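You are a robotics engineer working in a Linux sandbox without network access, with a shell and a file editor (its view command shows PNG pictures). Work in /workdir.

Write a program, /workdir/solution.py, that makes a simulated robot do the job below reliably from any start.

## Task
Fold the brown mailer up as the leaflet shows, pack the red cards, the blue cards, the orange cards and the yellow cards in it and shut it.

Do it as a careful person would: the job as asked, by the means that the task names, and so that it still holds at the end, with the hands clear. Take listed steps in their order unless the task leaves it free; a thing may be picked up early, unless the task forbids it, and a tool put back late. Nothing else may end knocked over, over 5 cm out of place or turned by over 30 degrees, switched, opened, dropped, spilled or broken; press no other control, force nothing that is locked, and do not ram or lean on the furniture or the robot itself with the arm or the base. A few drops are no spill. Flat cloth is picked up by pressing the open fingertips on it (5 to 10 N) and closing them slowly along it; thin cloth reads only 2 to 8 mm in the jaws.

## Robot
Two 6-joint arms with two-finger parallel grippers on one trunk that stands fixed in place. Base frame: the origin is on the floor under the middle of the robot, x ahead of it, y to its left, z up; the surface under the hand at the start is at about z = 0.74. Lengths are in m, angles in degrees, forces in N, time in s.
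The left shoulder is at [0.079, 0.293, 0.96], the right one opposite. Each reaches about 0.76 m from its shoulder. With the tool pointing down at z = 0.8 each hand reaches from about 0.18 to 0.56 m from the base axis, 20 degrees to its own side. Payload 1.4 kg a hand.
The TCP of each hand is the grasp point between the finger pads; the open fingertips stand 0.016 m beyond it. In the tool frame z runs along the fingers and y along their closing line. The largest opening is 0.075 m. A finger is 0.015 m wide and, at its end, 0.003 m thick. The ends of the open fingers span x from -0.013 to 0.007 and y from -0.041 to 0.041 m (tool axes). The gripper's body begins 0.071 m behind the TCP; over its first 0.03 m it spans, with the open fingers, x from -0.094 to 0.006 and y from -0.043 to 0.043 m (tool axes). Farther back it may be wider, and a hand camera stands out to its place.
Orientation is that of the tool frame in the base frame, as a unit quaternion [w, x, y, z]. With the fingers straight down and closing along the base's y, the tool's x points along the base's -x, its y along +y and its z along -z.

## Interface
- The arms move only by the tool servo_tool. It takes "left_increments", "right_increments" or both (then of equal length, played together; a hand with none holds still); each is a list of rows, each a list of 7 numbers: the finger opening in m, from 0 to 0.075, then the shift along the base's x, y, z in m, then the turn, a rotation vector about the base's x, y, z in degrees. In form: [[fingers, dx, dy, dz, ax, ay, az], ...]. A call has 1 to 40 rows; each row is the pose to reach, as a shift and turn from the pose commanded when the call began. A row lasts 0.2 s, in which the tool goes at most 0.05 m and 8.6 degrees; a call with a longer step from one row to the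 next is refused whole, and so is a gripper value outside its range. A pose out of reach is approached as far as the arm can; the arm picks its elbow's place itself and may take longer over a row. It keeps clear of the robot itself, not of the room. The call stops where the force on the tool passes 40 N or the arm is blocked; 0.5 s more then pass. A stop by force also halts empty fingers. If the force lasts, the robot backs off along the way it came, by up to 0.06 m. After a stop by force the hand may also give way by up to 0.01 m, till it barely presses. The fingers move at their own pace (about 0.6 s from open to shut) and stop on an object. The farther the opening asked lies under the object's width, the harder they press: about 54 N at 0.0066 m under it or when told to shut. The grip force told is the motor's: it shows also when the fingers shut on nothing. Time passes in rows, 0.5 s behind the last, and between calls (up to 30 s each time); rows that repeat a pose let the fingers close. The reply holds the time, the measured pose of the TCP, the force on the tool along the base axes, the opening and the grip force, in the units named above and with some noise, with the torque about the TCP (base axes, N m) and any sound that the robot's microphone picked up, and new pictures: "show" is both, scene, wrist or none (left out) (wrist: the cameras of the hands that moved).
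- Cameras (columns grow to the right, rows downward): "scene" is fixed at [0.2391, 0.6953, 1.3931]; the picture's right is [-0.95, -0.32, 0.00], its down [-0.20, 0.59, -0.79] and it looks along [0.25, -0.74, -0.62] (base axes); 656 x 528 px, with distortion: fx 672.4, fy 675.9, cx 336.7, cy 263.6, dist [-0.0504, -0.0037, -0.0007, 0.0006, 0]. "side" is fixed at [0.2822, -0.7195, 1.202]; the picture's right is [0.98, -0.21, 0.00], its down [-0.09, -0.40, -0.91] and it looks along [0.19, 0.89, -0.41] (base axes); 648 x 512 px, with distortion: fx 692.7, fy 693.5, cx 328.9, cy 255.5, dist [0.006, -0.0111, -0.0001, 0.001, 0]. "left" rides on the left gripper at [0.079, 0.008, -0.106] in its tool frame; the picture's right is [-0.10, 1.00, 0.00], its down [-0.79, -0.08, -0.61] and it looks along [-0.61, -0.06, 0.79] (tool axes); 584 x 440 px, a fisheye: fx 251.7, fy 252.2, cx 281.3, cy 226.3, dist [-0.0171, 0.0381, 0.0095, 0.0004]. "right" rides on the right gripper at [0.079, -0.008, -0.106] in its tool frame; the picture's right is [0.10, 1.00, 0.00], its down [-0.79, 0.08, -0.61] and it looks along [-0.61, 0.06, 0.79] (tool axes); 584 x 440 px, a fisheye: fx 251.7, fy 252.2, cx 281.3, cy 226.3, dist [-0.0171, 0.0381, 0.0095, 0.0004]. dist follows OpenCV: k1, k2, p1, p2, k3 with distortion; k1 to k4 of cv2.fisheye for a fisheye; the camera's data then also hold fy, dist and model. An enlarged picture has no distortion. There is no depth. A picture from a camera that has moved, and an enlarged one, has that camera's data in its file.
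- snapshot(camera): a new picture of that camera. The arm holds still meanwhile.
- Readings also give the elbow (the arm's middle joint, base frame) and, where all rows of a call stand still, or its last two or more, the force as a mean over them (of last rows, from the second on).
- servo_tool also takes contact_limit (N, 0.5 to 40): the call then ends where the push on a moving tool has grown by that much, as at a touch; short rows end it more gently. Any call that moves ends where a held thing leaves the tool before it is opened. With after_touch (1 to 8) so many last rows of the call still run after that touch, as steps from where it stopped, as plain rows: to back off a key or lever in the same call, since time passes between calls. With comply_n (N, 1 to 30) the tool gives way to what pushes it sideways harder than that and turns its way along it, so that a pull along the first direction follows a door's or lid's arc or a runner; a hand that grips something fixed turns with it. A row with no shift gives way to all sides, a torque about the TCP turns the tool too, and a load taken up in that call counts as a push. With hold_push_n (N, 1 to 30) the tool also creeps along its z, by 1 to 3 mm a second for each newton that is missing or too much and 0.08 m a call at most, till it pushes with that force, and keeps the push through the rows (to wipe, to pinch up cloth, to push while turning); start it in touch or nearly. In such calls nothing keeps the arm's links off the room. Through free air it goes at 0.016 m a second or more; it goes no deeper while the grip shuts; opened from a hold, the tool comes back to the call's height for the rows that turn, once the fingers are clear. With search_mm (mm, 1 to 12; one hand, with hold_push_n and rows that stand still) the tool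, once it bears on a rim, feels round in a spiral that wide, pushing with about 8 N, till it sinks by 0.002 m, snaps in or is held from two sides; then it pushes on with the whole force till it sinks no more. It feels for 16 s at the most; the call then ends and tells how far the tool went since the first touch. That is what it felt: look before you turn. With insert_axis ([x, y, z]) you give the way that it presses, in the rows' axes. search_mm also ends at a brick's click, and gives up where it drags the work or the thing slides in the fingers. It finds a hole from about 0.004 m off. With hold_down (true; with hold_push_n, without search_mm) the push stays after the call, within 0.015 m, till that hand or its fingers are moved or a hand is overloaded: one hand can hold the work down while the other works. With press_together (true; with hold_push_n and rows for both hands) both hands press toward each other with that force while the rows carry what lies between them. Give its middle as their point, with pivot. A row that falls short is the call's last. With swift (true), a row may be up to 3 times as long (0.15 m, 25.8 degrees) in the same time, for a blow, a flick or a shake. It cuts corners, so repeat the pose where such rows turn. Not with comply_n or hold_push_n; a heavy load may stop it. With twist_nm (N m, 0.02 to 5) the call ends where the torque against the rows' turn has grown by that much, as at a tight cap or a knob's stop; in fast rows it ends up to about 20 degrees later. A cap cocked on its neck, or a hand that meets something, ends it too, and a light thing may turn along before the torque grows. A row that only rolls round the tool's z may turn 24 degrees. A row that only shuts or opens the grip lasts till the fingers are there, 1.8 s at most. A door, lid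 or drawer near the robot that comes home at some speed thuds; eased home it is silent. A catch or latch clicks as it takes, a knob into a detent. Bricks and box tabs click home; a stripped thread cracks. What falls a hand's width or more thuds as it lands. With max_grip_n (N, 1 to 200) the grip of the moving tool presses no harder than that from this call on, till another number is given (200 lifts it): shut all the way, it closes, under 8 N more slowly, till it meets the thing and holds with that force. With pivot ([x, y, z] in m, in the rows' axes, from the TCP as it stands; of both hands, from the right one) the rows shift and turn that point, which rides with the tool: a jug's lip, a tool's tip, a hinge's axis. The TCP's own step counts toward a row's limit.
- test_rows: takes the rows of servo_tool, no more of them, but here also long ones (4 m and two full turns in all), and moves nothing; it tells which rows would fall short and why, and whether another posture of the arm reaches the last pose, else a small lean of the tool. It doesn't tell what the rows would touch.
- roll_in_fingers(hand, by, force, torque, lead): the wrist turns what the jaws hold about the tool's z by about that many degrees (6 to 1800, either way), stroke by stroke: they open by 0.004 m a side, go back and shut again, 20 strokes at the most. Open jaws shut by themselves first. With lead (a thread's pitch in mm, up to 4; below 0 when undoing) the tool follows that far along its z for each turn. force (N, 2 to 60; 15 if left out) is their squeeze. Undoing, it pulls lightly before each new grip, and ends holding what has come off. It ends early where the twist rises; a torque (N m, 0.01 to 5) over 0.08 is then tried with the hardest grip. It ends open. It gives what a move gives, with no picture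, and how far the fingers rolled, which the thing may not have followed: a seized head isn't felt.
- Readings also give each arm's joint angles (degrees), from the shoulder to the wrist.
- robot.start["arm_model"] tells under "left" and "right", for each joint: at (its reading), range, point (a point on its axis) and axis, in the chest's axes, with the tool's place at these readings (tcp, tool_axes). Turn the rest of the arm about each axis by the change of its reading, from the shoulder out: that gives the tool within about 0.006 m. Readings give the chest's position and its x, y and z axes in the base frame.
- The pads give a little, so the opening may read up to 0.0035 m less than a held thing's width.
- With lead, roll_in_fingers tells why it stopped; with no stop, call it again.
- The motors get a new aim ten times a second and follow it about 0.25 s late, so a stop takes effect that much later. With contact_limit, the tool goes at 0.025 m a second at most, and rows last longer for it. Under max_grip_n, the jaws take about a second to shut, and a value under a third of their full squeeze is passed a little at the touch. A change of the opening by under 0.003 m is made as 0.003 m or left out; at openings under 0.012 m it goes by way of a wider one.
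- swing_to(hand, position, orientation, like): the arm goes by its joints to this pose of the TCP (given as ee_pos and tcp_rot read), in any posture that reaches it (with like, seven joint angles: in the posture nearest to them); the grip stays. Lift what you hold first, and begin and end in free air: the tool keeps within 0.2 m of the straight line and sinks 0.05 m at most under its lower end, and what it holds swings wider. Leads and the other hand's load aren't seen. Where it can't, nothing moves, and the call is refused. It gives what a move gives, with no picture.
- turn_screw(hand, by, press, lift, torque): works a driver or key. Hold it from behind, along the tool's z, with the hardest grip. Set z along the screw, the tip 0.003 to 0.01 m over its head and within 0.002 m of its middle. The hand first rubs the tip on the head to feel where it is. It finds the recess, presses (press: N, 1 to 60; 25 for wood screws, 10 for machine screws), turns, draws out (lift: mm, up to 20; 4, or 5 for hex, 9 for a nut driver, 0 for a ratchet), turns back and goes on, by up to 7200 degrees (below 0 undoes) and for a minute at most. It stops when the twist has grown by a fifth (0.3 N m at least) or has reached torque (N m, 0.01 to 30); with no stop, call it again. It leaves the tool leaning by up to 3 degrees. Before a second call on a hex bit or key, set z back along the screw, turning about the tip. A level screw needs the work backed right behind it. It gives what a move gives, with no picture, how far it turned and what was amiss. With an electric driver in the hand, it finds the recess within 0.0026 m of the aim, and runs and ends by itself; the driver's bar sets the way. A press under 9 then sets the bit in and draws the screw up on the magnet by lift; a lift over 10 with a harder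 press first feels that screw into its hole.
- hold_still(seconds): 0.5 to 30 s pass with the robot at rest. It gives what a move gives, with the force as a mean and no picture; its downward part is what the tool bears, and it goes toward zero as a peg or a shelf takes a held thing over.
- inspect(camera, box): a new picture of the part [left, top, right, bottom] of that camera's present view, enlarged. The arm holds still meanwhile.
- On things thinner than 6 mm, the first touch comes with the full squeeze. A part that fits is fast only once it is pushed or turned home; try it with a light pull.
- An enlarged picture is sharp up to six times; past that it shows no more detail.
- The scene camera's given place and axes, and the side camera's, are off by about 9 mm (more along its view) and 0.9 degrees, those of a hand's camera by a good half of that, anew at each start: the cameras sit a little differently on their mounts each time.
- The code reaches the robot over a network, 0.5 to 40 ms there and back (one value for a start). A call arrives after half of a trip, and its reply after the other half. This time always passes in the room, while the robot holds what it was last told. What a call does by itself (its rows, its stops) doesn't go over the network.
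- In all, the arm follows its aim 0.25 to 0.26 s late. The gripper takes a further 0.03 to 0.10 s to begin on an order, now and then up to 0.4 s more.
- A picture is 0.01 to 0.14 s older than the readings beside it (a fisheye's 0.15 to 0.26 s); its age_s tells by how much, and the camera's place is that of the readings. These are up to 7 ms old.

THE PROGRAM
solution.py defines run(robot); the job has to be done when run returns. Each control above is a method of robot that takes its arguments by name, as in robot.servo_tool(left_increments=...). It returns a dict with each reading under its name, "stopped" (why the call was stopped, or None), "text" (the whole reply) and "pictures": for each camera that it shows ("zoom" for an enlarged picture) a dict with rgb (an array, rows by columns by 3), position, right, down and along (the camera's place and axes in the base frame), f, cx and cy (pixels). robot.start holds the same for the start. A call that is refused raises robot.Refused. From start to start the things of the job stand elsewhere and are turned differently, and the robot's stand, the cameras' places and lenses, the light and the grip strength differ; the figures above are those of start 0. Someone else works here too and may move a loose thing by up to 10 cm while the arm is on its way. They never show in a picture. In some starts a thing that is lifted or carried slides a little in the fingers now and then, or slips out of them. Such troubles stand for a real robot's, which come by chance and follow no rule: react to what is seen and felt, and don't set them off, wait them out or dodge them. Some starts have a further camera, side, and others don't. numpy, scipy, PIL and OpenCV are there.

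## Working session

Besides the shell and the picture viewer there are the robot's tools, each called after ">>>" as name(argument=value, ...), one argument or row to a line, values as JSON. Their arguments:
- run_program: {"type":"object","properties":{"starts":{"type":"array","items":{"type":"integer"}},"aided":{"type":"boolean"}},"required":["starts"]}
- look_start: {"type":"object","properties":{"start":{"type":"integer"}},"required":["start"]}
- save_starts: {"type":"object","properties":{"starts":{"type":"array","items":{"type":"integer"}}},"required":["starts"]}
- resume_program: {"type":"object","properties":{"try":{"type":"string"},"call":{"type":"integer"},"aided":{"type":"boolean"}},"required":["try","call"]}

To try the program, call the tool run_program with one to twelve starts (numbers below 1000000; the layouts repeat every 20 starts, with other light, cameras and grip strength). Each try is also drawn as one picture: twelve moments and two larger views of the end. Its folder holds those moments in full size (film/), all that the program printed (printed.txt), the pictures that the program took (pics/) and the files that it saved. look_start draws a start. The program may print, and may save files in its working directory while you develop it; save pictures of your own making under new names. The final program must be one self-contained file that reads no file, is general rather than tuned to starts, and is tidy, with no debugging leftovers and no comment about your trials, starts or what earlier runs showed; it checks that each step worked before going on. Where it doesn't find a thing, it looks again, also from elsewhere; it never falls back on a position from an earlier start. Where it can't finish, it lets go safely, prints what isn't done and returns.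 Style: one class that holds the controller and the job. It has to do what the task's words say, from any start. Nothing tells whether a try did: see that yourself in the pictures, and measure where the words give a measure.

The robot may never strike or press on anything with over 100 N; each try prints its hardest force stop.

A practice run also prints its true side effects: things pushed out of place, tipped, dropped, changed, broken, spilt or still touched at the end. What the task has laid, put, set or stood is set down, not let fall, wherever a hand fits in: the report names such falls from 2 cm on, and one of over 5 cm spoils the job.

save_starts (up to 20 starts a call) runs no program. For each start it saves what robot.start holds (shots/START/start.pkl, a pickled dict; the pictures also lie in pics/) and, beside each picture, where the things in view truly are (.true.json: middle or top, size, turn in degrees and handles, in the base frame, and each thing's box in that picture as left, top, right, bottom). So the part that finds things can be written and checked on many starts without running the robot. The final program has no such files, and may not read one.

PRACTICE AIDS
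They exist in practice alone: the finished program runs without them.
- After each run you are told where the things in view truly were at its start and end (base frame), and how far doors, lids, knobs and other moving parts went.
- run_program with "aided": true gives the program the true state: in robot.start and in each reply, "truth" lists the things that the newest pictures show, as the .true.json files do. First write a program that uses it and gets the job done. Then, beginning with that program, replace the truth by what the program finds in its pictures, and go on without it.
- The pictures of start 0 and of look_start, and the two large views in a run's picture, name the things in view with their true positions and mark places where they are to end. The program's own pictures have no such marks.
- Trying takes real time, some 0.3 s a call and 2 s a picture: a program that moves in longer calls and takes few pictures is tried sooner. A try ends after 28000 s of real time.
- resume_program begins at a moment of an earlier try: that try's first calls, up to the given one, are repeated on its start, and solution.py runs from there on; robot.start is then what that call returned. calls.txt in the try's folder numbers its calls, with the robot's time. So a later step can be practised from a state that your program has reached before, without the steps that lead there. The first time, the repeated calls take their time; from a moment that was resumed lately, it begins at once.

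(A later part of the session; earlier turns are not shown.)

View /workdir/tmp/m1.png

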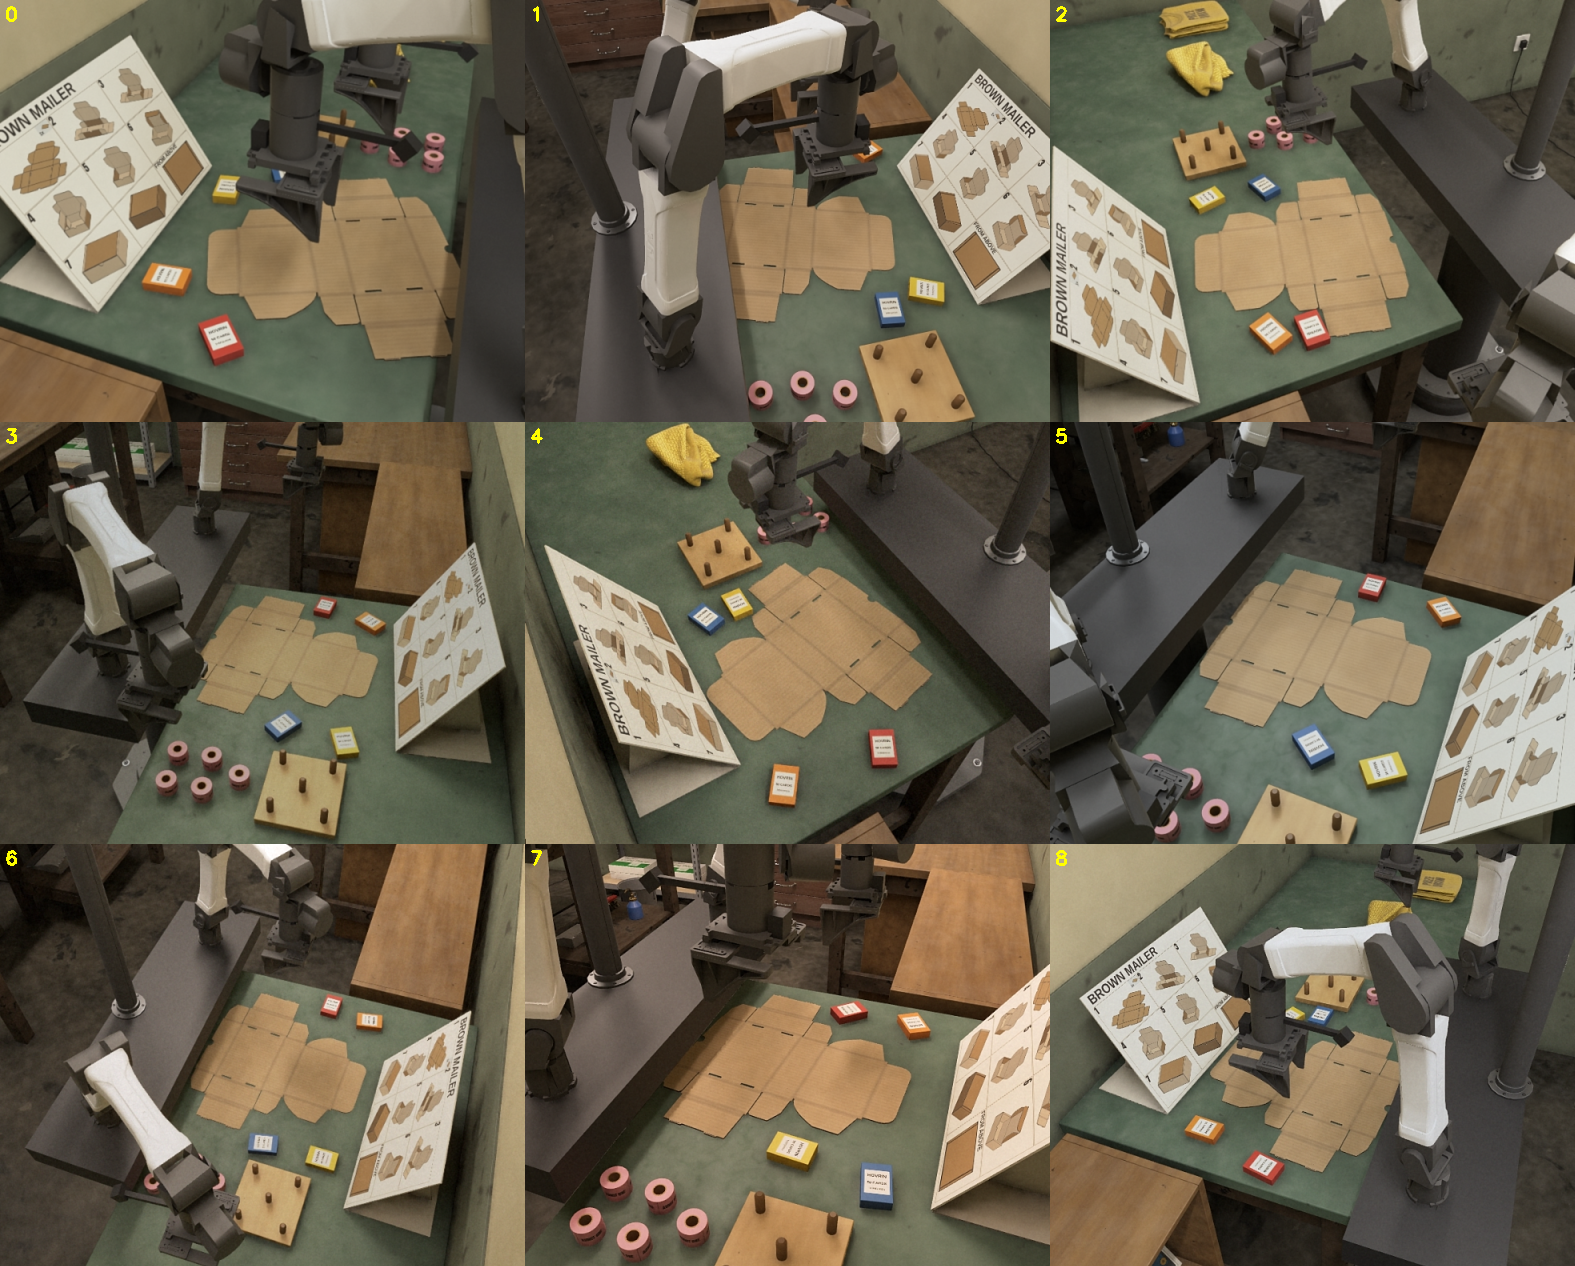

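View /workdir/tmp/m2.png

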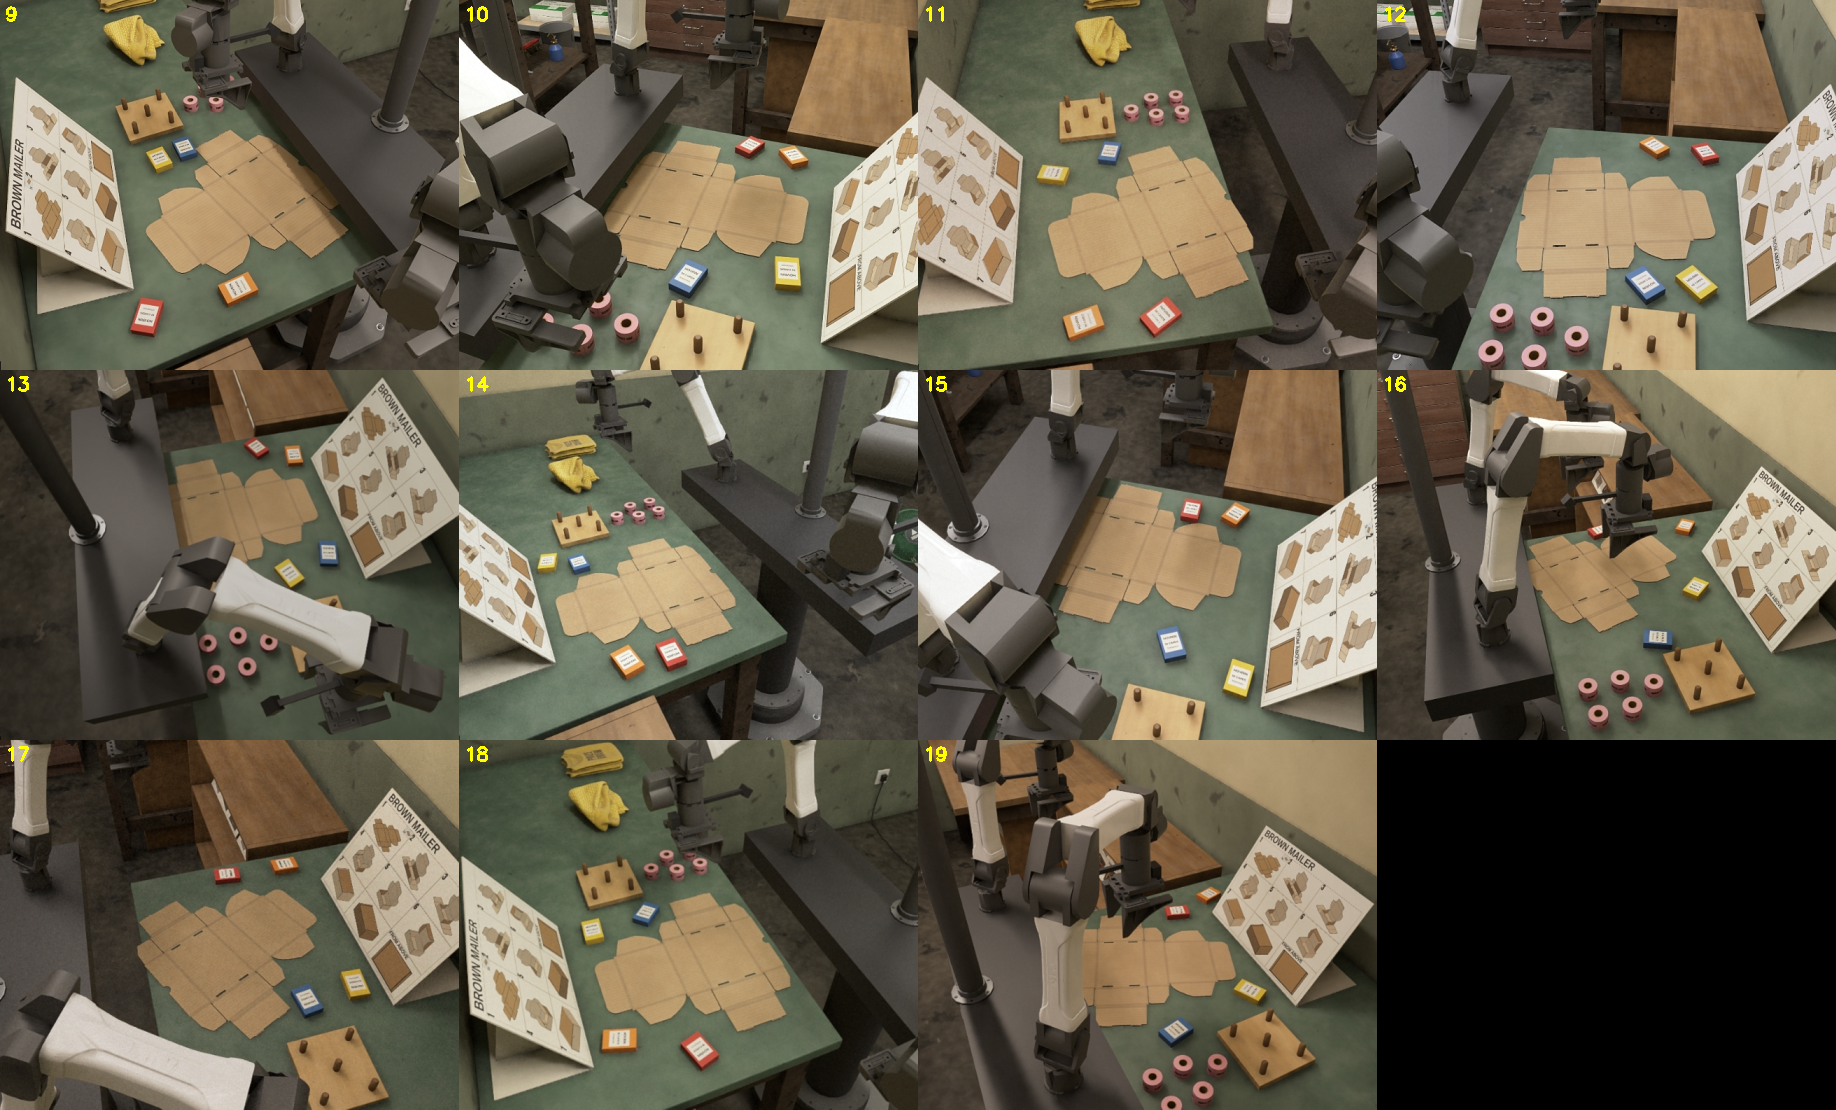

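```bash
cd /workdir && cat > solution.py <<'E'
import numpy as np
def run(robot):
    print(robot.start.keys())
    for t in robot.start.get('truth', []): print(t)
    r=robot.snapshot(camera='scene')
    for cam in ['scene','side']:
        h,w=robot.start['pictures'][cam]['rgb'].shape[:2]
        print(cam,h,w)
    r=robot.inspect(camera='scene',box=[0,40,270,390])
    print(r['text'])
    print({k:v for k,v in r['pictures']['zoom'].items() if k!='rgb'}, r['pictures']['zoom']['rgb'].shape)
    r=robot.inspect(camera='scene',box=[0,80,200,250])
    r=robot.inspect(camera='scene',box=[50,150,270,370])
    r=robot.inspect(camera='scene',box=[250,200,590,460])
    r=robot.inspect(camera='scene',box=[280,100,540,310])
    r=robot.inspect(camera='side',box=[440,80,648,410])
    r=robot.inspect(camera='side',box=[500,100,648,220])
    r=robot.inspect(camera='side',box=[80,270,440,512])
    r=robot.inspect(camera='side',box=[150,40,380,280])
E
```

```text
(no output)
```

>>> run_program(
  starts=[0],
  aided=true,
)

```text
start 0: the program ran to its end; ended at 0 s after 10 calls; force stops 0; side effects: none; picture: runs/002_start0/film.png
truly, at the start (base frame, m): brown mailer middle [0.287, -0.014, 0.741], turned -67.0 degrees; red cards middle [0.475, 0.251, 0.749], turned -137.0 degrees; brown mailer inside top [0.291, -0.013, 0.743], turned -67.0 degrees; blue cards middle [0.504, -0.171, 0.749], turned 118.0 degrees; orange cards middle [0.603, 0.17, 0.749], turned -82.0 degrees; yellow cards middle [0.604, -0.085, 0.749], turned 10.0 degrees; brown mailer right outer wall middle [0.336, -0.127, 0.741], turned to 0.0 degrees (shut 90.0, open 0.0); brown mailer left back ear middle [0.325, 0.131, 0.741], turned to 0.0 degrees (shut 90.0, open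 0.0); brown mailer right wall top middle [0.348, -0.157, 0.741], turned to 0.0 degrees (shut 90.0, open 0.0); brown mailer left lid wing middle [0.418, 0.154, 0.741], turned to 0.0 degrees (shut 90.0, open 0.0); brown mailer right front ear middle [0.25, -0.159, 0.741], turned to -0.0 degrees (shut 90.0, open 0.0); brown mailer right inner wall middle [0.361, -0.186, 0.741], turned to 0.0 degrees (shut 90.0, open 0.0); brown mailer right back ear middle [0.418, -0.087, 0.741], turned to 0.0 degrees (shut 90.0, open 0.0); brown mailer front wall middle [0.202, -0.051, 0.741], turned to 0.0 degrees (shut 90.0, open 0.0); brown mailer left wall top middle [0.227, 0.128, 0.741], turned to 0.0 degrees (shut 90.0, open 0.0); brown mailer left outer wall middle [0.239, 0.098, 0.741], turned to 0.0 degrees (shut 90.0, open 0.0)
truly, at the end (base frame, m): brown mailer middle [0.287, -0.014, 0.741], turned -67.0 degrees; red cards middle [0.475, 0.251, 0.749], turned -137.0 degrees; brown mailer inside top [0.291, -0.013, 0.743], turned -67.0 degrees; blue cards middle [0.504, -0.171, 0.749], turned 118.0 degrees; orange cards middle [0.603, 0.17, 0.749], turned -82.0 degrees; yellow cards middle [0.604, -0.085, 0.749], turned 10.0 degrees; brown mailer right outer wall middle [0.336, -0.127, 0.741], turned to 0.0 degrees (shut 90.0, open 0.0); brown mailer left back ear middle [0.325, 0.131, 0.741], turned to 0.0 degrees (shut 90.0, open 0.0); brown mailer right wall top middle [0.348, -0.157, 0.741], turned to 0.0 degrees (shut 90.0, open 0.0); brown mailer left lid wing middle [0.418, 0.154, 0.741], turned to 0.0 degrees (shut 90.0, open 0.0); brown mailer right front ear middle [0.25, -0.159, 0.741], turned to -0.0 degrees (shut 90.0, open 0.0); brown mailer right inner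 wall middle [0.361, -0.186, 0.741], turned to 0.0 degrees (shut 90.0, open 0.0); brown mailer right back ear middle [0.418, -0.087, 0.741], turned to 0.0 degrees (shut 90.0, open 0.0); brown mailer front wall middle [0.202, -0.051, 0.741], turned to 0.0 degrees (shut 90.0, open 0.0); brown mailer left wall top middle [0.227, 0.128, 0.741], turned to 0.0 degrees (shut 90.0, open 0.0); brown mailer left outer wall middle [0.239, 0.098, 0.741], turned to 0.0 degrees (shut 90.0, open 0.0)
truly, parts that move: brown mailer right outer wall turns from 90 (shut) to 0 (open) degrees: 0 at the start, 0 to 0 on the way, 0 at the end; brown mailer left back ear turns from 90 (shut) to 0 (open) degrees: 0 at the start, 0 to 0 on the way, 0 at the end; brown mailer right wall top turns from 90 (shut) to 0 (open) degrees: 0 at the start, 0 to 0 on the way, 0 at the end; brown mailer left lid wing turns from 90 (shut) to 0 (open) degrees: 0 at the start, 0 to 0 on the way, 0 at the end; brown mailer right front ear turns from 90 (shut) to 0 (open) degrees: -0 at the start, -0 to -0 on the way, -0 at the end; brown mailer right inner wall turns from 90 (shut) to 0 (open) degrees: 0 at the start, 0 to 0 on the way, 0 at the end; brown mailer right back ear turns from 90 (shut) to 0 (open) degrees: 0 at the start, 0 to 0 on the way, 0 at the end; brown mailer front wall turns from 90 (shut) to 0 (open) degrees: 0 at the start, 0 to 0 on the way, 0 at the end
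0.085, 0.749], 'size': [0.045, 0.068, 0.018], 'yaw': 10.0, 'tilt': 0, 'foot_top_z': [0.74, 0.758]}
{'name': 'brown mailer right outer wall', 'centre': [0.336, -0.127, 0.741], 'moves': 'turns', 'axis': [-0.92, -0.39, 0.0], 'pivot': [0.324, -0.1, 0.741], 'now': 0.0, 'shut_open': [90.0, 0.0]}
{'name': 'brown mailer left back ear', 'centre': [0.325, 0.131, 0.741], 'handles': [[0.313, 0.151, 0.741]], 'moves': 'turns', 'axis': [0.92, 0.39, 0.0], 'pivot': [0.338, 0.105, 0.741], 'now': 0.0, 'shut_open': [90.0, 0.0]}
{'name': 'brown mailer right wall top', 'centre': [0.348, -0.157, 0.741], 'moves': 'turns', 'axis': [-0.92, -0.39, 0.0], 'pivot': [0.347, -0.153, 0.741], 'now': 0.0, 'shut_open': [90.0, 0.0]}
{'name': 'brown mailer left lid wing', 'centre': [0.418, 0.154, 0.741], 'handles': [[0.423, 0.177, 0.741]], 'moves': 'turns', 'axis': [0.92, 0.39, 0.0], 'pivot': [0.423, 0.133, 0.741], 'now': 0.0, 'shut_open': [90.0, 0.0]}
{'name': 'brown mailer right front ear', 'centre': [0.25, -0.159, 0.741], 'handles': [[0.262, -0.179, 0.741]], 'moves': 'turns', 'axis': [-0.92, -0.39, 0.0], 'pivot': [0.236, -0.134, 0.741], 'now': -0.0, 'shut_open': [90.0, 0.0]}
{'name': 'brown mailer right inner wall', 'centre': [0.361, -0.186, 0.741], 'handles': [[0.369, -0.205, 0.741]], 'moves': 'turns', 'axis': [-0.92, -0.39, 0.0], 'pivot': [0.349, -0.16, 0.741], 'now': 0.0, 'shut_open': [90.0, 0.0]}
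{'name': 'brown mailer right back ear', 'centre': [0.418, -0.087, 0.741], 'handles': [[0.424, -0.11, 0.741]], 'moves': 'turns', 'axis': [-0.92, -0.39, 0.0], 'pivot': [0.409, -0.06, 0.741], 'now': 0.0, 'shut_open': [90.0, 0.0]}
{'name': 'brown mailer front wall', 'centre': [0.202, -0.051, 0.741], 'moves': 'turns', 'axis': [-0.39, 0.92, 0.0], 'pivot': [0.229, -0.039, 0.741], 'now': 0.0, 'shut_open': [90.0, 0.0]}
{'name': 'brown mailer left wall top', 'centre': [0.227, 0.128, 0.741], 'moves': 'turns', 'axis': [0.92, 0.39, 0.0], 'pivot': [0.228, 0.125, 0.741], 'now': 0.0, 'shut_open': [90.0, 0.0]}
{'name': 'brown mailer left outer wall', 'centre': [0.239, 0.098, 0.741], 'moves': 'turns', 'axis': [0.92, 0.39, 0.0], 'pivot': [0.251, 0.072, 0.741], 'now': 0.0, 'shut_open': [90.0, 0.0]}
scene 528 656
side 512 648
1.49 times; it has an f, cx and cy of its own
{'position': array([0.2391, 0.6953, 1.3931]), 'right': array([-0.9469, -0.3214,  0.    ]), 'down': array([-0.1991,  0.5864, -0.7852]), 'along': array([ 0.2524, -0.7435, -0.6193]), 'f': 999.9, 'cx': 513.3, 'cy': 337.0, 'age_s': 0.118} (527, 656, 3)
```

```bash
cd /workdir && ls runs/*/ runs/*/pics runs/*/film; cat runs/002_start0/calls.txt; head -c 1500 runs/002_start0/printed.txt
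```

```text
runs/002_start0/:
calls.txt
film
film.png
pics
printed.txt
solution.py

runs/002_start0/film:
00_0s.png
01_0s.png
02_0s.png
03_0s.png
04_0s.png
05_0s.png
06_0s.png
07_0s.png
08_0s.png
09_0s.png
10_0s.png
11_0s.png

runs/002_start0/pics:
000_left.json
000_left.png
000_right.json
000_right.png
000_scene.json
000_scene.png
000_side.json
000_side.png
001_scene.json
001_scene.png
002_zoom.json
002_zoom.png
003_zoom.json
003_zoom.png
004_zoom.json
004_zoom.png
005_zoom.json
005_zoom.png
006_zoom.json
006_zoom.png
007_zoom.json
007_zoom.png
008_zoom.json
008_zoom.png
009_zoom.json
009_zoom.png
010_zoom.json
010_zoom.png
1 0.0 s snapshot
2 0.1 s inspect
3 0.1 s inspect
4 0.1 s inspect
5 0.2 s inspect
6 0.2 s inspect
7 0.2 s inspect
8 0.2 s inspect
9 0.3 s inspect
10 0.3 s inspect
dict_keys(['stopped', 'text', 't', 'left_ee_pos', 'left_tcp_rot', 'left_wrist_force', 'left_ft_torque', 'left_grip_width', 'left_finger_force', 'left_joint angles', 'left_elbow', 'right_ee_pos', 'right_tcp_rot', 'right_wrist_force', 'right_ft_torque', 'right_grip_width', 'right_finger_force', 'right_joint angles', 'right_elbow', 'chest position', 'chest axes', 'truth', 'pictures', 'arm_model'])
{'name': 'brown mailer', 'centre': [0.287, -0.014, 0.741], 'size': [0.186, 0.128, 0.003], 'yaw': -67.0, 'tilt': 0, 'foot_top_z': [0.74, 0.743]}
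{'name': 'red cards', 'centre': [0.475, 0.251, 0.749], 'size': [0.045, 0.068, 0.018], 'yaw': -137.0, 'tilt': 0, 'foot_top_z': [0.74, 0.758]}
{'name': 'brown mailer inside', 'top': [0.291, -0.013, 0.743], 'size': [0.142, 0.101], 'yaw': -67.0}
{'name': 'blue cards', 'centre': [0.504, -0.171, 0.749], 'size': [0.045, 0.068, 0.018], 'yaw': 118.0, 'tilt': 0, 'foot_top_z': [0.74, 0.758]}
{'name': 'orange cards', 'centre': [0.603, 0.17, 0.749], 'size': [0.045, 0.068, 0.018], 'yaw': -82.0, 'tilt': 0, 'foot_top_z': [0.74, 0.758]}
{'name': 'yellow cards', 'centre': [0.604, -0.085, 0.749], 'size': [0.045, 0.068, 0.018], 'yaw': 10.0, 'tilt': 0, 'foot_top_z': [0.74, 0.758]}
{'name': 'brown mailer right outer wall', 'centre': [0.336, -0.127, 0.741], 'moves': 'turns', 'axis': [-0.92, -0.39, 0.0], 'pivot': [0.324, -0.1, 0.741], 'now': 0.0, 'shut_open': [90.0, 0.0]}
{'name': 'brown mailer left back ear', 'centre': [0.325, 0.131, 0.741], 'handles': [[0.313, 0.151
```

View /workdir/runs/002_start0/pics/003_zoom.png

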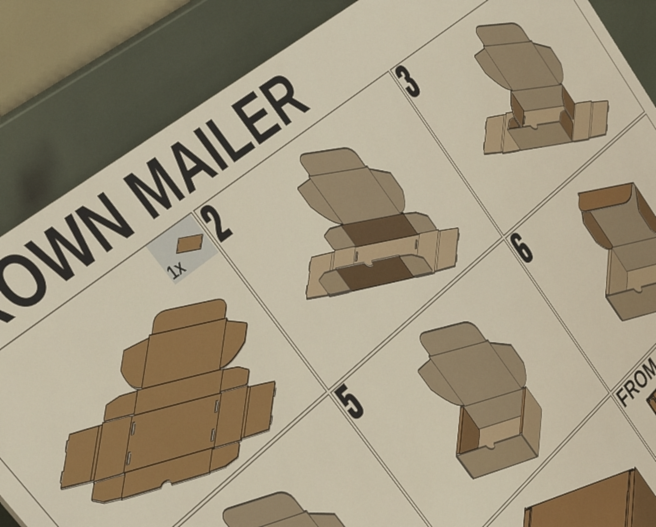

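View /workdir/runs/002_start0/pics/004_zoom.png

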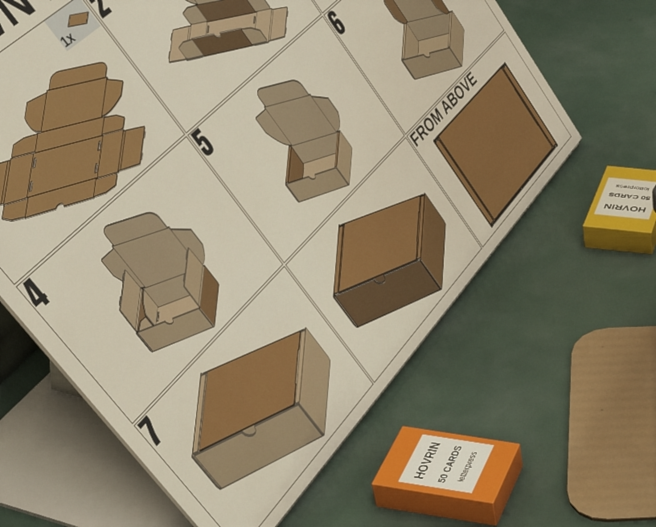

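View /workdir/runs/002_start0/pics/005_zoom.png

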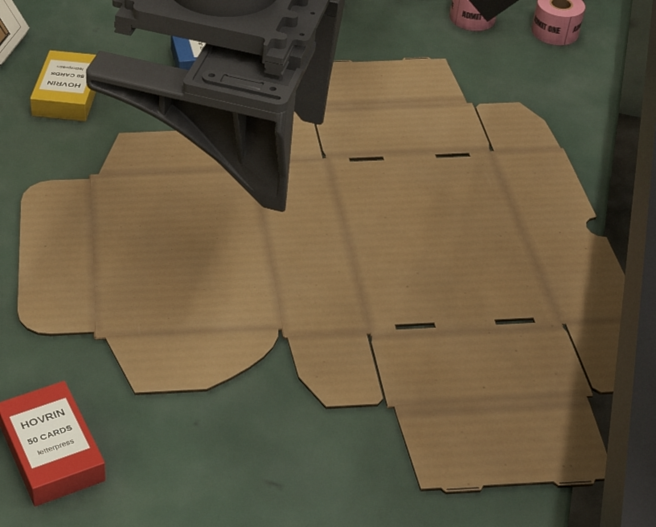

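View /workdir/runs/002_start0/pics/006_zoom.png

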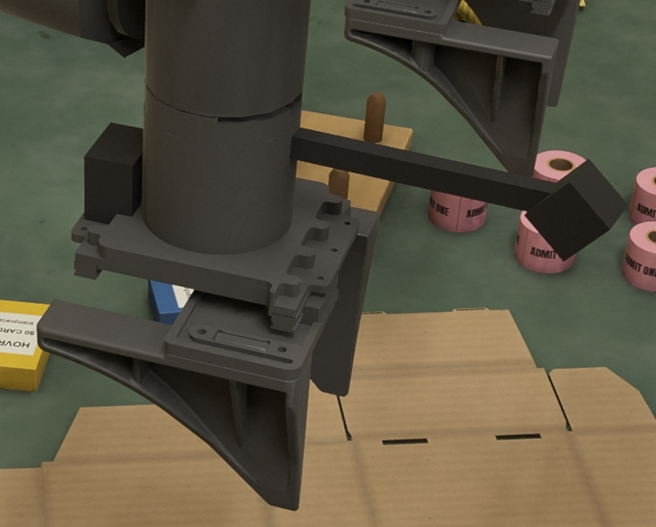

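View /workdir/runs/002_start0/pics/008_zoom.png

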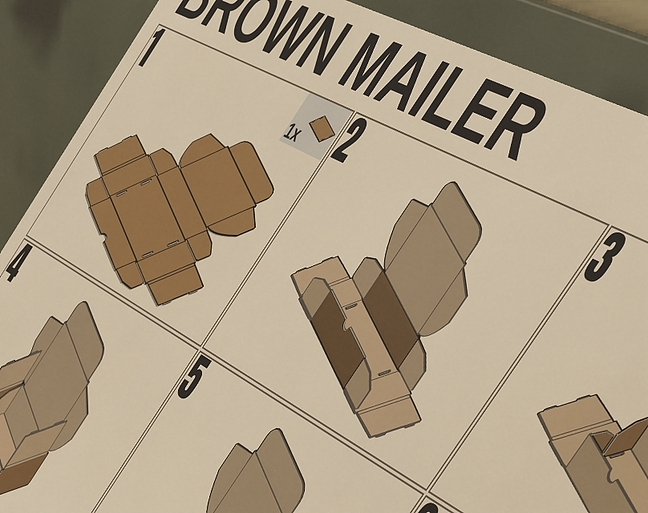

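View /workdir/runs/002_start0/pics/009_zoom.png

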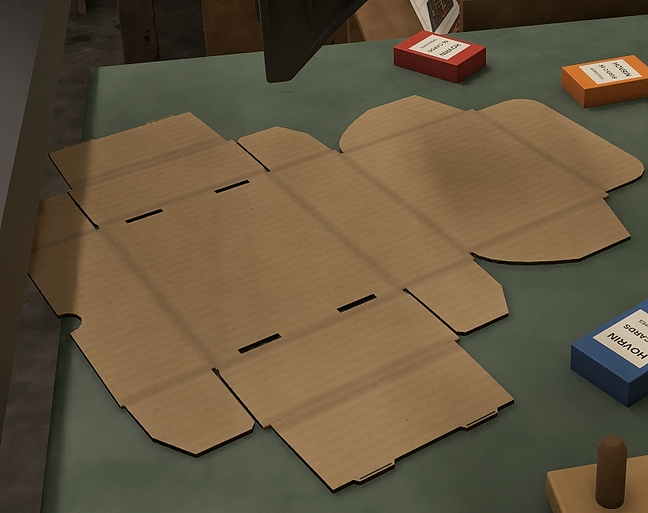

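View /workdir/runs/002_start0/pics/010_zoom.png

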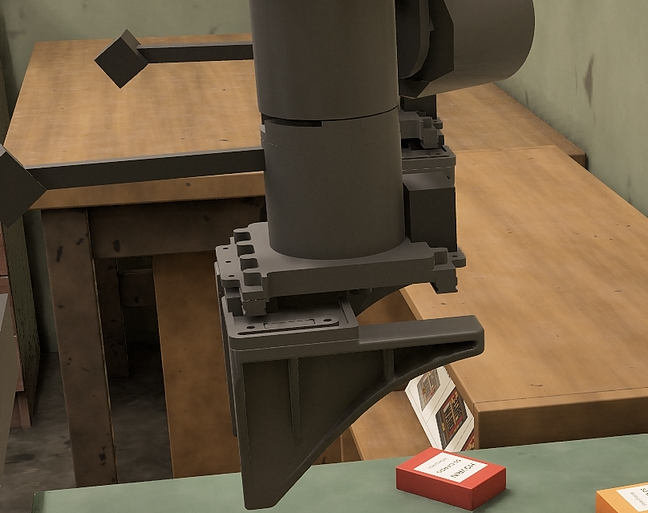

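```bash
cd /workdir && cat > tmp/geo.py <<'E'
import json,glob,numpy as np,collections
acc=collections.defaultdict(list)
for s in range(20):
    th={}
    for f in glob.glob(f'shots/{s}/pics/*.true.json'):
        for t in json.load(open(f))['things']: th[t['name']]=t
    m=th['brown mailer']; c=np.array(m['centre']); a=np.radians(m['yaw']+90)
    R=np.array([[np.cos(a),-np.sin(a),0],[np.sin(a),np.cos(a),0],[0,0,1]])
    for n,t in th.items():
        if n.startswith('brown mailer '):
            for k in ('centre','top','pivot'):
                if k in t: acc[n,k].append(R.T@(np.array(t[k])-c))
            if 'axis' in t: acc[n,'axis'].append(R.T@np.array(t['axis']))
            if 'handles' in t: acc[n,'handle'].append(R.T@(np.array(t['handles'][0])-c))
            if 'shut_open' in t: acc[n,'so'].append(np.array(t['shut_open']+[0])/1000)
for k in sorted(acc): print(k,len(acc[k]),np.round(np.mean(acc[k],0)*1000,1),np.round(np.std(acc[k],0)*1000,1))
E
python3 tmp/geo.py; python3 -c "
import pickle
for s in range(20):
    d=pickle.load(open(f'/workdir/shots/{s}/start.pkl','rb'))
    p=d['pictures']
    print(s, p['side']['position'], p['side']['along'], p['scene']['rgb'].shape, p['scene']['f'], p['side']['rgb'].shape, p['side']['f'], p['left']['rgb'].shape, p['left']['f'], p['left']['model'], d['left_tcp_rot'])
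"; pip list 2>/dev/null | head -60; which gcc g++ cc clang
```

```text
('brown mailer back wall', 'axis') 9 [ 9.0000e-01 -1.0023e+03  0.0000e+00] [5.6 2.  0. ]
('brown mailer back wall', 'centre') 9 [93.3  0.3  0. ] [0.4 0.5 0. ]
('brown mailer back wall', 'pivot') 9 [64.1  0.2  0. ] [0.4 0.4 0. ]
('brown mailer back wall', 'so') 9 [90.  0.  0.] [0. 0. 0.]
('brown mailer front wall', 'axis') 6 [-4.0000e-01  1.0017e+03  0.0000e+00] [5.3 2.3 0. ]
('brown mailer front wall', 'centre') 6 [-92.6  -0.2   0. ] [0.4 0.6 0. ]
('brown mailer front wall', 'pivot') 6 [-63.7  -0.1   0. ] [0.3 0.8 0. ]
('brown mailer front wall', 'so') 6 [90.  0.  0.] [0. 0. 0.]
('brown mailer inside', 'top') 20 [4.  0.2 2. ] [0.2 0.4 0. ]
('brown mailer left back ear', 'axis') 8 [1001.6   -1.9    0. ] [1.8 5.4 0. ]
('brown mailer left back ear', 'centre') 8 [ 91.8 118.5   0. ] [0.9 0.6 0. ]
('brown mailer left back ear', 'handle') 8 [ 87.7 142.    0. ] [0.9 0.3 0. ]
('brown mailer left back ear', 'pivot') 8 [93.8 90.2  0. ] [0.8 0.6 0. ]
('brown mailer left back ear', 'so') 8 [90.  0.  0.] [0. 0. 0.]
('brown mailer left front ear', 'axis') 4 [ 1.003e+03 -7.000e-01  0.000e+00] [0.9 8.6 0. ]
('brown mailer left front ear', 'centre') 4 [-91.7 118.6   0. ] [0.9 0.6 0. ]
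('brown mailer left front ear', 'handle') 4 [-87.8 141.9   0. ] [1.1 0.6 0. ]
('brown mailer left front ear', 'pivot') 4 [-93.8  90.    0. ] [0.7 0.6 0. ]
('brown mailer left front ear', 'so') 4 [90.  0.  0.] [0. 0. 0.]
('brown mailer left inner wall', 'axis') 14 [1001.9   -1.1    0. ] [1.7 5.8 0. ]
('brown mailer left inner wall', 'centre') 14 [  0.2 186.9   0. ] [1.1 0.4 0. ]
('brown mailer left inner wall', 'handle') 14 [1.000e-01 2.076e+02 0.000e+00] [1.3 0.4 0. ]
('brown mailer left inner wall', 'pivot') 14 [  0.3 158.2   0. ] [1.  0.3 0. ]
('brown mailer left inner wall', 'so') 14 [90.  0.  0.] [0. 0. 0.]
('brown mailer left lid wing', 'axis') 6 [1001.9   -2.     0. ] [1.9 5.2 0. ]
('brown mailer left lid wing', 'centre') 6 [186.2 103.6   0. ] [0.7 0.7 0. ]
('brown mailer left lid wing', 'handle') 6 [200.3 123.1   0. ] [1. 1. 0.]
('brown mailer left lid wing', 'pivot') 6 [182.8  82.3   0. ] [0.7 0.9 0. ]
('brown mailer left lid wing', 'so') 6 [90.  0.  0.] [0. 0. 0.]
('brown mailer left outer wall', 'axis') 11 [1001.6   -0.     0. ] [1.9 6.2 0. ]
('brown mailer left outer wall', 'centre') 11 [-1.000e-01  1.227e+02  0.000e+00] [0.8 0.5 0. ]
('brown mailer left outer wall', 'pivot') 11 [ 0.1 93.4  0. ] [0.7 0.5 0. ]
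('brown mailer left outer wall', 'so') 11 [90.  0.  0.] [0. 0. 0.]
('brown mailer left wall top', 'axis') 14 [ 1.0015e+03 -8.0000e-01  0.0000e+00] [1.7 5.7 0. ]
('brown mailer left wall top', 'centre') 14 [  0. 155.   0.] [1.  0.4 0. ]
('brown mailer left wall top', 'pivot') 14 [ -0.  151.3   0. ] [0.8 0.5 0. ]
('brown mailer left wall top', 'so') 14 [90.  0.  0.] [0. 0. 0.]
('brown mailer lid', 'axis') 2 [    2.1 -1001.8     0. ] [3.9 2.6 0. ]
('brown mailer lid', 'centre') 2 [184.5   0.9   0. ] [0.1 0.6 0. ]
('brown mailer lid', 'pivot') 2 [122.3   0.9   0. ] [0.5 0.6 0. ]
('brown mailer lid', 'so') 2 [90.  0.  0.] [0. 0. 0.]
('brown mailer right back ear', 'axis') 9 [-1002.     -1.7     0. ] [2.2 4.7 0. ]
('brown mailer right back ear', 'centre') 9 [  92.3 -118.     0. ] [0.5 0.6 0. ]
('brown mailer right back ear', 'handle') 9 [  88.2 -141.5    0. ] [0.5 0.4 0. ]
('brown mailer right back ear', 'pivot') 9 [ 94.  -89.6   0. ] [0.5 0.4 0. ]
('brown mailer right back ear', 'so') 9 [90.  0.  0.] [0. 0. 0.]
('brown mailer right front ear', 'axis') 9 [-1.0019e+03  1.0000e-01  0.0000e+00] [2.1 5.  0. ]
('brown mailer right front ear', 'centre') 9 [ -91.6 -118.4    0. ] [0.8 0.6 0. ]
('brown mailer right front ear', 'handle') 9 [ -87.7 -141.6    0. ] [1.  0.7 0. ]
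('brown mailer right front ear', 'pivot') 9 [-93.8 -89.8   0. ] [0.5 0.6 0. ]
('brown mailer right front ear', 'so') 9 [90.  0.  0.] [0. 0. 0.]
('brown mailer right inner wall', 'axis') 14 [-1001.7    -0.      0. ] [2.1 4.7 0. ]
('brown mailer right inner wall', 'centre') 14 [   0.3 -186.6    0. ] [1.2 0.4 0. ]
('brown mailer right inner wall', 'handle') 14 [   0.4 -207.3    0. ] [1.  0.4 0. ]
('brown mailer right inner wall', 'pivot') 14 [   0.2 -158.     0. ] [1.  0.5 0. ]
('brown mailer right inner wall', 'so') 14 [90.  0.  0.] [0. 0. 0.]
('brown mailer right lid wing', 'axis') 6 [-1002.3    -1.1     0. ] [2.  5.4 0. ]
('brown mailer right lid wing', 'centre') 6 [ 186.2 -102.7    0. ] [0.4 1.1 0. ]
('brown mailer right lid wing', 'handle') 6 [ 200.5 -122.4    0. ] [0.7 1.1 0. ]
('brown mailer right lid wing', 'pivot') 6 [183.  -81.4   0. ] [0.7 0.6 0. ]
('brown mailer right lid wing', 'so') 6 [90.  0.  0.] [0. 0. 0.]
('brown mailer right outer wall', 'axis') 9 [-1002.     -1.7     0. ] [2.2 4.7 0. ]
('brown mailer right outer wall', 'centre') 9 [   0.5 -122.3    0. ] [0.6 0.5 0. ]
('brown mailer right outer wall', 'pivot') 9 [  0.3 -93.3   0. ] [0.5 0.4 0. ]
('brown mailer right outer wall', 'so') 9 [90.  0.  0.] [0. 0. 0.]
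('brown mailer right wall top', 'axis') 12 [-1001.7     0.      0. ] [2.2 4.7 0. ]
('brown mailer right wall top', 'centre') 12 [   0.3 -154.9    0. ] [0.9 0.5 0. ]
('brown mailer right wall top', 'pivot') 12 [   0.2 -151.3    0. ] [0.9 0.4 0. ]
('brown mailer right wall top', 'so') 12 [90.  0.  0.] [0. 0. 0.]
0 [ 0.2822 -0.7195  1.202 ] [ 0.1898  0.8918 -0.4107] (528, 656, 3) 672.4 (512, 648, 3) 692.7 (440, 584, 3) 251.7 fisheye [-0.002, -0.001, 1.0, -0.001]
1 [ 0.5613 -0.8014  1.0564] [-0.2537  0.9376 -0.2378] (528, 656, 3) 541.8 (512, 648, 3) 667.0 (440, 584, 3) 251.7 fisheye [0.001, 0.0, 1.0, 0.002]
2 [ 0.0412 -0.6729  1.2397] [ 0.4539  0.7685 -0.4509] (528, 656, 3) 680.9 (512, 648, 3) 616.6 (440, 584, 3) 251.7 fisheye [0.001, -0.001, 1.0, 0.007]
3 [-0.0067 -1.2043  1.2231] [ 0.3068  0.9114 -0.2742] (528, 656, 3) 680.9 (512, 648, 3) 692.7 (440, 584, 3) 251.7 fisheye [-0.005, 0.001, 1.0, 0.005]
4 [ 0.2714 -0.7871  1.0967] [ 0.1484  0.9498 -0.2753] (528, 656, 3) 650.6 (512, 648, 3) 574.8 (440, 584, 3) 251.7 fisheye [0.001, 0.001, 1.0, 0.006]
5 [0.1422 0.3295 1.795 ] [ 0.2175 -0.3787 -0.8996] (528, 656, 3) 671.9 (512, 648, 3) 607.6 (440, 584, 3) 251.7 fisheye [0.0, -0.001, 1.0, 0.007]
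6 [0.1102 0.6903 1.2308] [ 0.2464 -0.8412 -0.4813] (528, 656, 3) 680.9 (512, 648, 3) 607.3 (440, 584, 3) 251.7 fisheye [-0.003, -0.001, 1.0, 0.0]
7 [0.1983 0.7447 1.2058] [ 0.1411 -0.8936 -0.426 ] (528, 656, 3) 619.1 (512, 648, 3) 586.8 (440, 584, 3) 251.7 fisheye [-0.011, 0.0, 1.0, 0.003]
8 [0.3616 1.3971 1.545 ] [ 0.0305 -0.8949 -0.4451] (528, 656, 3) 680.9 (512, 648, 3) 692.7 (440, 584, 3) 251.7 fisheye [-0.005, -0.001, 1.0, 0.003]
9 [ 0.0416 -0.7203  1.0421] [ 0.3838  0.902  -0.1976] (528, 656, 3) 646.6 (512, 648, 3) 543.9 (440, 584, 3) 251.7 fisheye [-0.001, -0.001, 1.0, 0.006]
10 [-0.2455  0.9829  1.2698] [ 0.4852 -0.8041 -0.3435] (528, 656, 3) 680.9 (512, 648, 3) 692.7 (440, 584, 3) 251.7 fisheye [-0.001, 0.0, 1.0, 0.001]
11 [ 0.1715 -0.8629  1.0836] [ 0.3058  0.932  -0.1947] (528, 656, 3) 650.3 (512, 648, 3) 692.7 (440, 584, 3) 251.7 fisheye [-0.002, 0.0, 1.0, 0.006]
12 [-0.0764  0.7889  1.2697] [ 0.5276 -0.7438 -0.4104] (528, 656, 3) 680.9 (512, 648, 3) 692.7 (440, 584, 3) 251.7 fisheye [-0.001, -0.002, 1.0, 0.007]
13 [0.4605 0.872  1.1999] [-0.1504 -0.9091 -0.3885] (528, 656, 3) 559.9 (512, 648, 3) 692.7 (440, 584, 3) 251.7 fisheye [0.001, -0.001, 1.0, 0.006]
14 [0.0115 0.8158 1.0562] [ 0.4618 -0.8657 -0.1928] (528, 656, 3) 558.3 (512, 648, 3) 692.7 (440, 584, 3) 251.7 fisheye [0.0, 0.001, 1.0, 0.006]
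15 [0.0734 1.0949 1.346 ] [ 0.1986 -0.8766 -0.4384] (528, 656, 3) 661.0 (512, 648, 3) 692.7 (440, 584, 3) 251.7 fisheye [-0.009, 0.0, 1.0, 0.001]
16 [0.2213 0.7469 1.1311] [ 0.2649 -0.8953 -0.3582] (528, 656, 3) 680.9 (512, 648, 3) 690.9 (440, 584, 3) 251.7 fisheye [-0.002, 0.001, 1.0, -0.001]
17 [-0.0418  1.2601  1.1425] [ 0.4187 -0.8852 -0.2027] (528, 656, 3) 680.9 (512, 648, 3) 692.7 (440, 584, 3) 251.7 fisheye [-0.002, -0.002, 1.0, 0.007]
18 [ 0.0709 -0.7678  1.2375] [ 0.4791  0.7563 -0.4456] (528, 656, 3) 680.9 (512, 648, 3) 661.6 (440, 584, 3) 251.7 fisheye [0.0, -0.001, 1.0, 0.005]
19 [ 0.524  -0.7258  1.1931] [-0.2203  0.8791 -0.4226] (528, 656, 3) 680.9 (512, 648, 3) 567.0 (440, 584, 3) 251.7 fisheye [0.0, -0.001, 1.0, 0.004]which: no gcc in (/usr/local/sbin:/usr/local/bin:/usr/sbin:/usr/bin:/sbin:/bin)
which: no g++ in (/usr/local/sbin:/usr/local/bin:/usr/sbin:/usr/bin:/sbin:/bin)
which: no cc in (/usr/local/sbin:/usr/local/bin:/usr/sbin:/usr/bin:/sbin:/bin)
which: no clang in (/usr/local/sbin:/usr/local/bin:/usr/sbin:/usr/bin:/sbin:/bin)
```

```bash
cd /workdir && cat > tmp/rect.py <<'E'
import json,cv2,numpy as np
from scipy.optimize import least_squares
from scipy.spatial.transform import Rotation as Ro
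cam=json.load(open('runs/002_start0/pics/009_zoom.json')); print(cam)
im=cv2.imread('runs/002_start0/pics/009_zoom.png')
c=np.array([0.287,-0.014,0.743]); a=np.radians(23)
R=np.array([[np.cos(a),-np.sin(a),0],[np.sin(a),np.cos(a),0],[0,0,1]])
def proj(cam,P):
    d=P-np.array(cam['position']); x=d@np.array(cam['right']); y=d@np.array(cam['down']); z=d@np.array(cam['along'])
    return np.stack([cam['cx']+cam['f']*x/z,cam['cy']+cam['f']*y/z],-1)
S=3.0
U,V=np.meshgrid((np.arange(1400)/S-140)/1000,(230-np.arange(1380)/S)/1000)
P=np.stack([U,V,0*U],-1)@R.T+c
m=proj(cam,P).astype(np.float32)
o=cv2.remap(im,m[...,0],m[...,1],cv2.INTER_CUBIC)
cam=json.load(open('runs/002_start0/pics/005_zoom.json')); im=cv2.imread('runs/002_start0/pics/005_zoom.png')
m=proj(cam,P).astype(np.float32)
o2=cv2.remap(im,m[...,0],m[...,1],cv2.INTER_CUBIC)
cv2.imwrite('tmp/r1.png',o);cv2.imwrite('tmp/r2.png',o2)
E
python3 tmp/rect.py
cat > solution.py <<'E'
import numpy as np, time
def run(robot):
    r=robot.start
    t0=time.time()
    def show(r): print(r['text']); print('wall',time.time()-t0); print('---')
    r=robot.servo_tool(left_increments=[[0.075,0,0.04*i,0,0,0,0] for i in range(1,7)],right_increments=[[0.075,0,-0.04*i,0,0,0,0] for i in range(1,7)],show='both'); show(r)
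    r=robot.inspect(camera='scene',box=[250,200,590,460])
    r=robot.inspect(camera='scene',box=[250,210,430,410])
    r=robot.inspect(camera='scene',box=[390,330,580,470])
    r=robot.inspect(camera='scene',box=[390,200,580,340])
    r=robot.servo_tool(left_increments=[[0.0,0,0,0,0,0,0]]*3,show='both'); show(r)
    r=robot.hold_still(seconds=2); show(r)
    r=robot.test_rows(left_increments=[[0.0,0,-0.1*i,-0.1,0,0,0] for i in range(1,10)]); show(r); print(r.keys())
    r=robot.test_rows(left_increments=[[0.0,-0.02*i,-0.4,-0.2,0,0,0] for i in range(1,15)]); show(r); print(r.keys())
    r=robot.servo_tool(left_increments=[[0.0,0,-0.04*i,-0.01*i,0,0,0] for i in range(1,11)],show='both'); show(r)
    r=robot.servo_tool(left_increments=[[0.0,0,0,-0.02*i,0,0,0] for i in range(1,8)],show='both',contact_limit=4); show(r)
    r=robot.servo_tool(left_increments=[[0.0,0,0,0,0,0,0]]*3,show='both'); show(r)
    r=robot.servo_tool(left_increments=[[0.0,0,0,0,0,0,0]]*5,hold_push_n=6,hold_down=True); show(r)
    r=robot.hold_still(seconds=2); show(r)
    r=robot.test_rows(right_increments=[[0.0,0,0.01*i,-0.18,0,0,0] for i in range(1,40)]); show(r); print(r.keys())
    r=robot.inspect(camera='side',box=[80,150,400,450])
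    r=robot.servo_tool(left_increments=[[0.0,0,0,0.02*i,0,0,0] for i in range(1,5)],show='both'); show(r)
E
```

```text
{'position': [0.2822, -0.7195, 1.202], 'right': [0.9781, -0.2082, 0.0], 'down': [-0.0855, -0.4017, -0.9118], 'along': [0.1898, 0.8918, -0.4107], 'f': 1246.4, 'cx': 448.1, 'cy': 41.4, 'age_s': 0.062}
```

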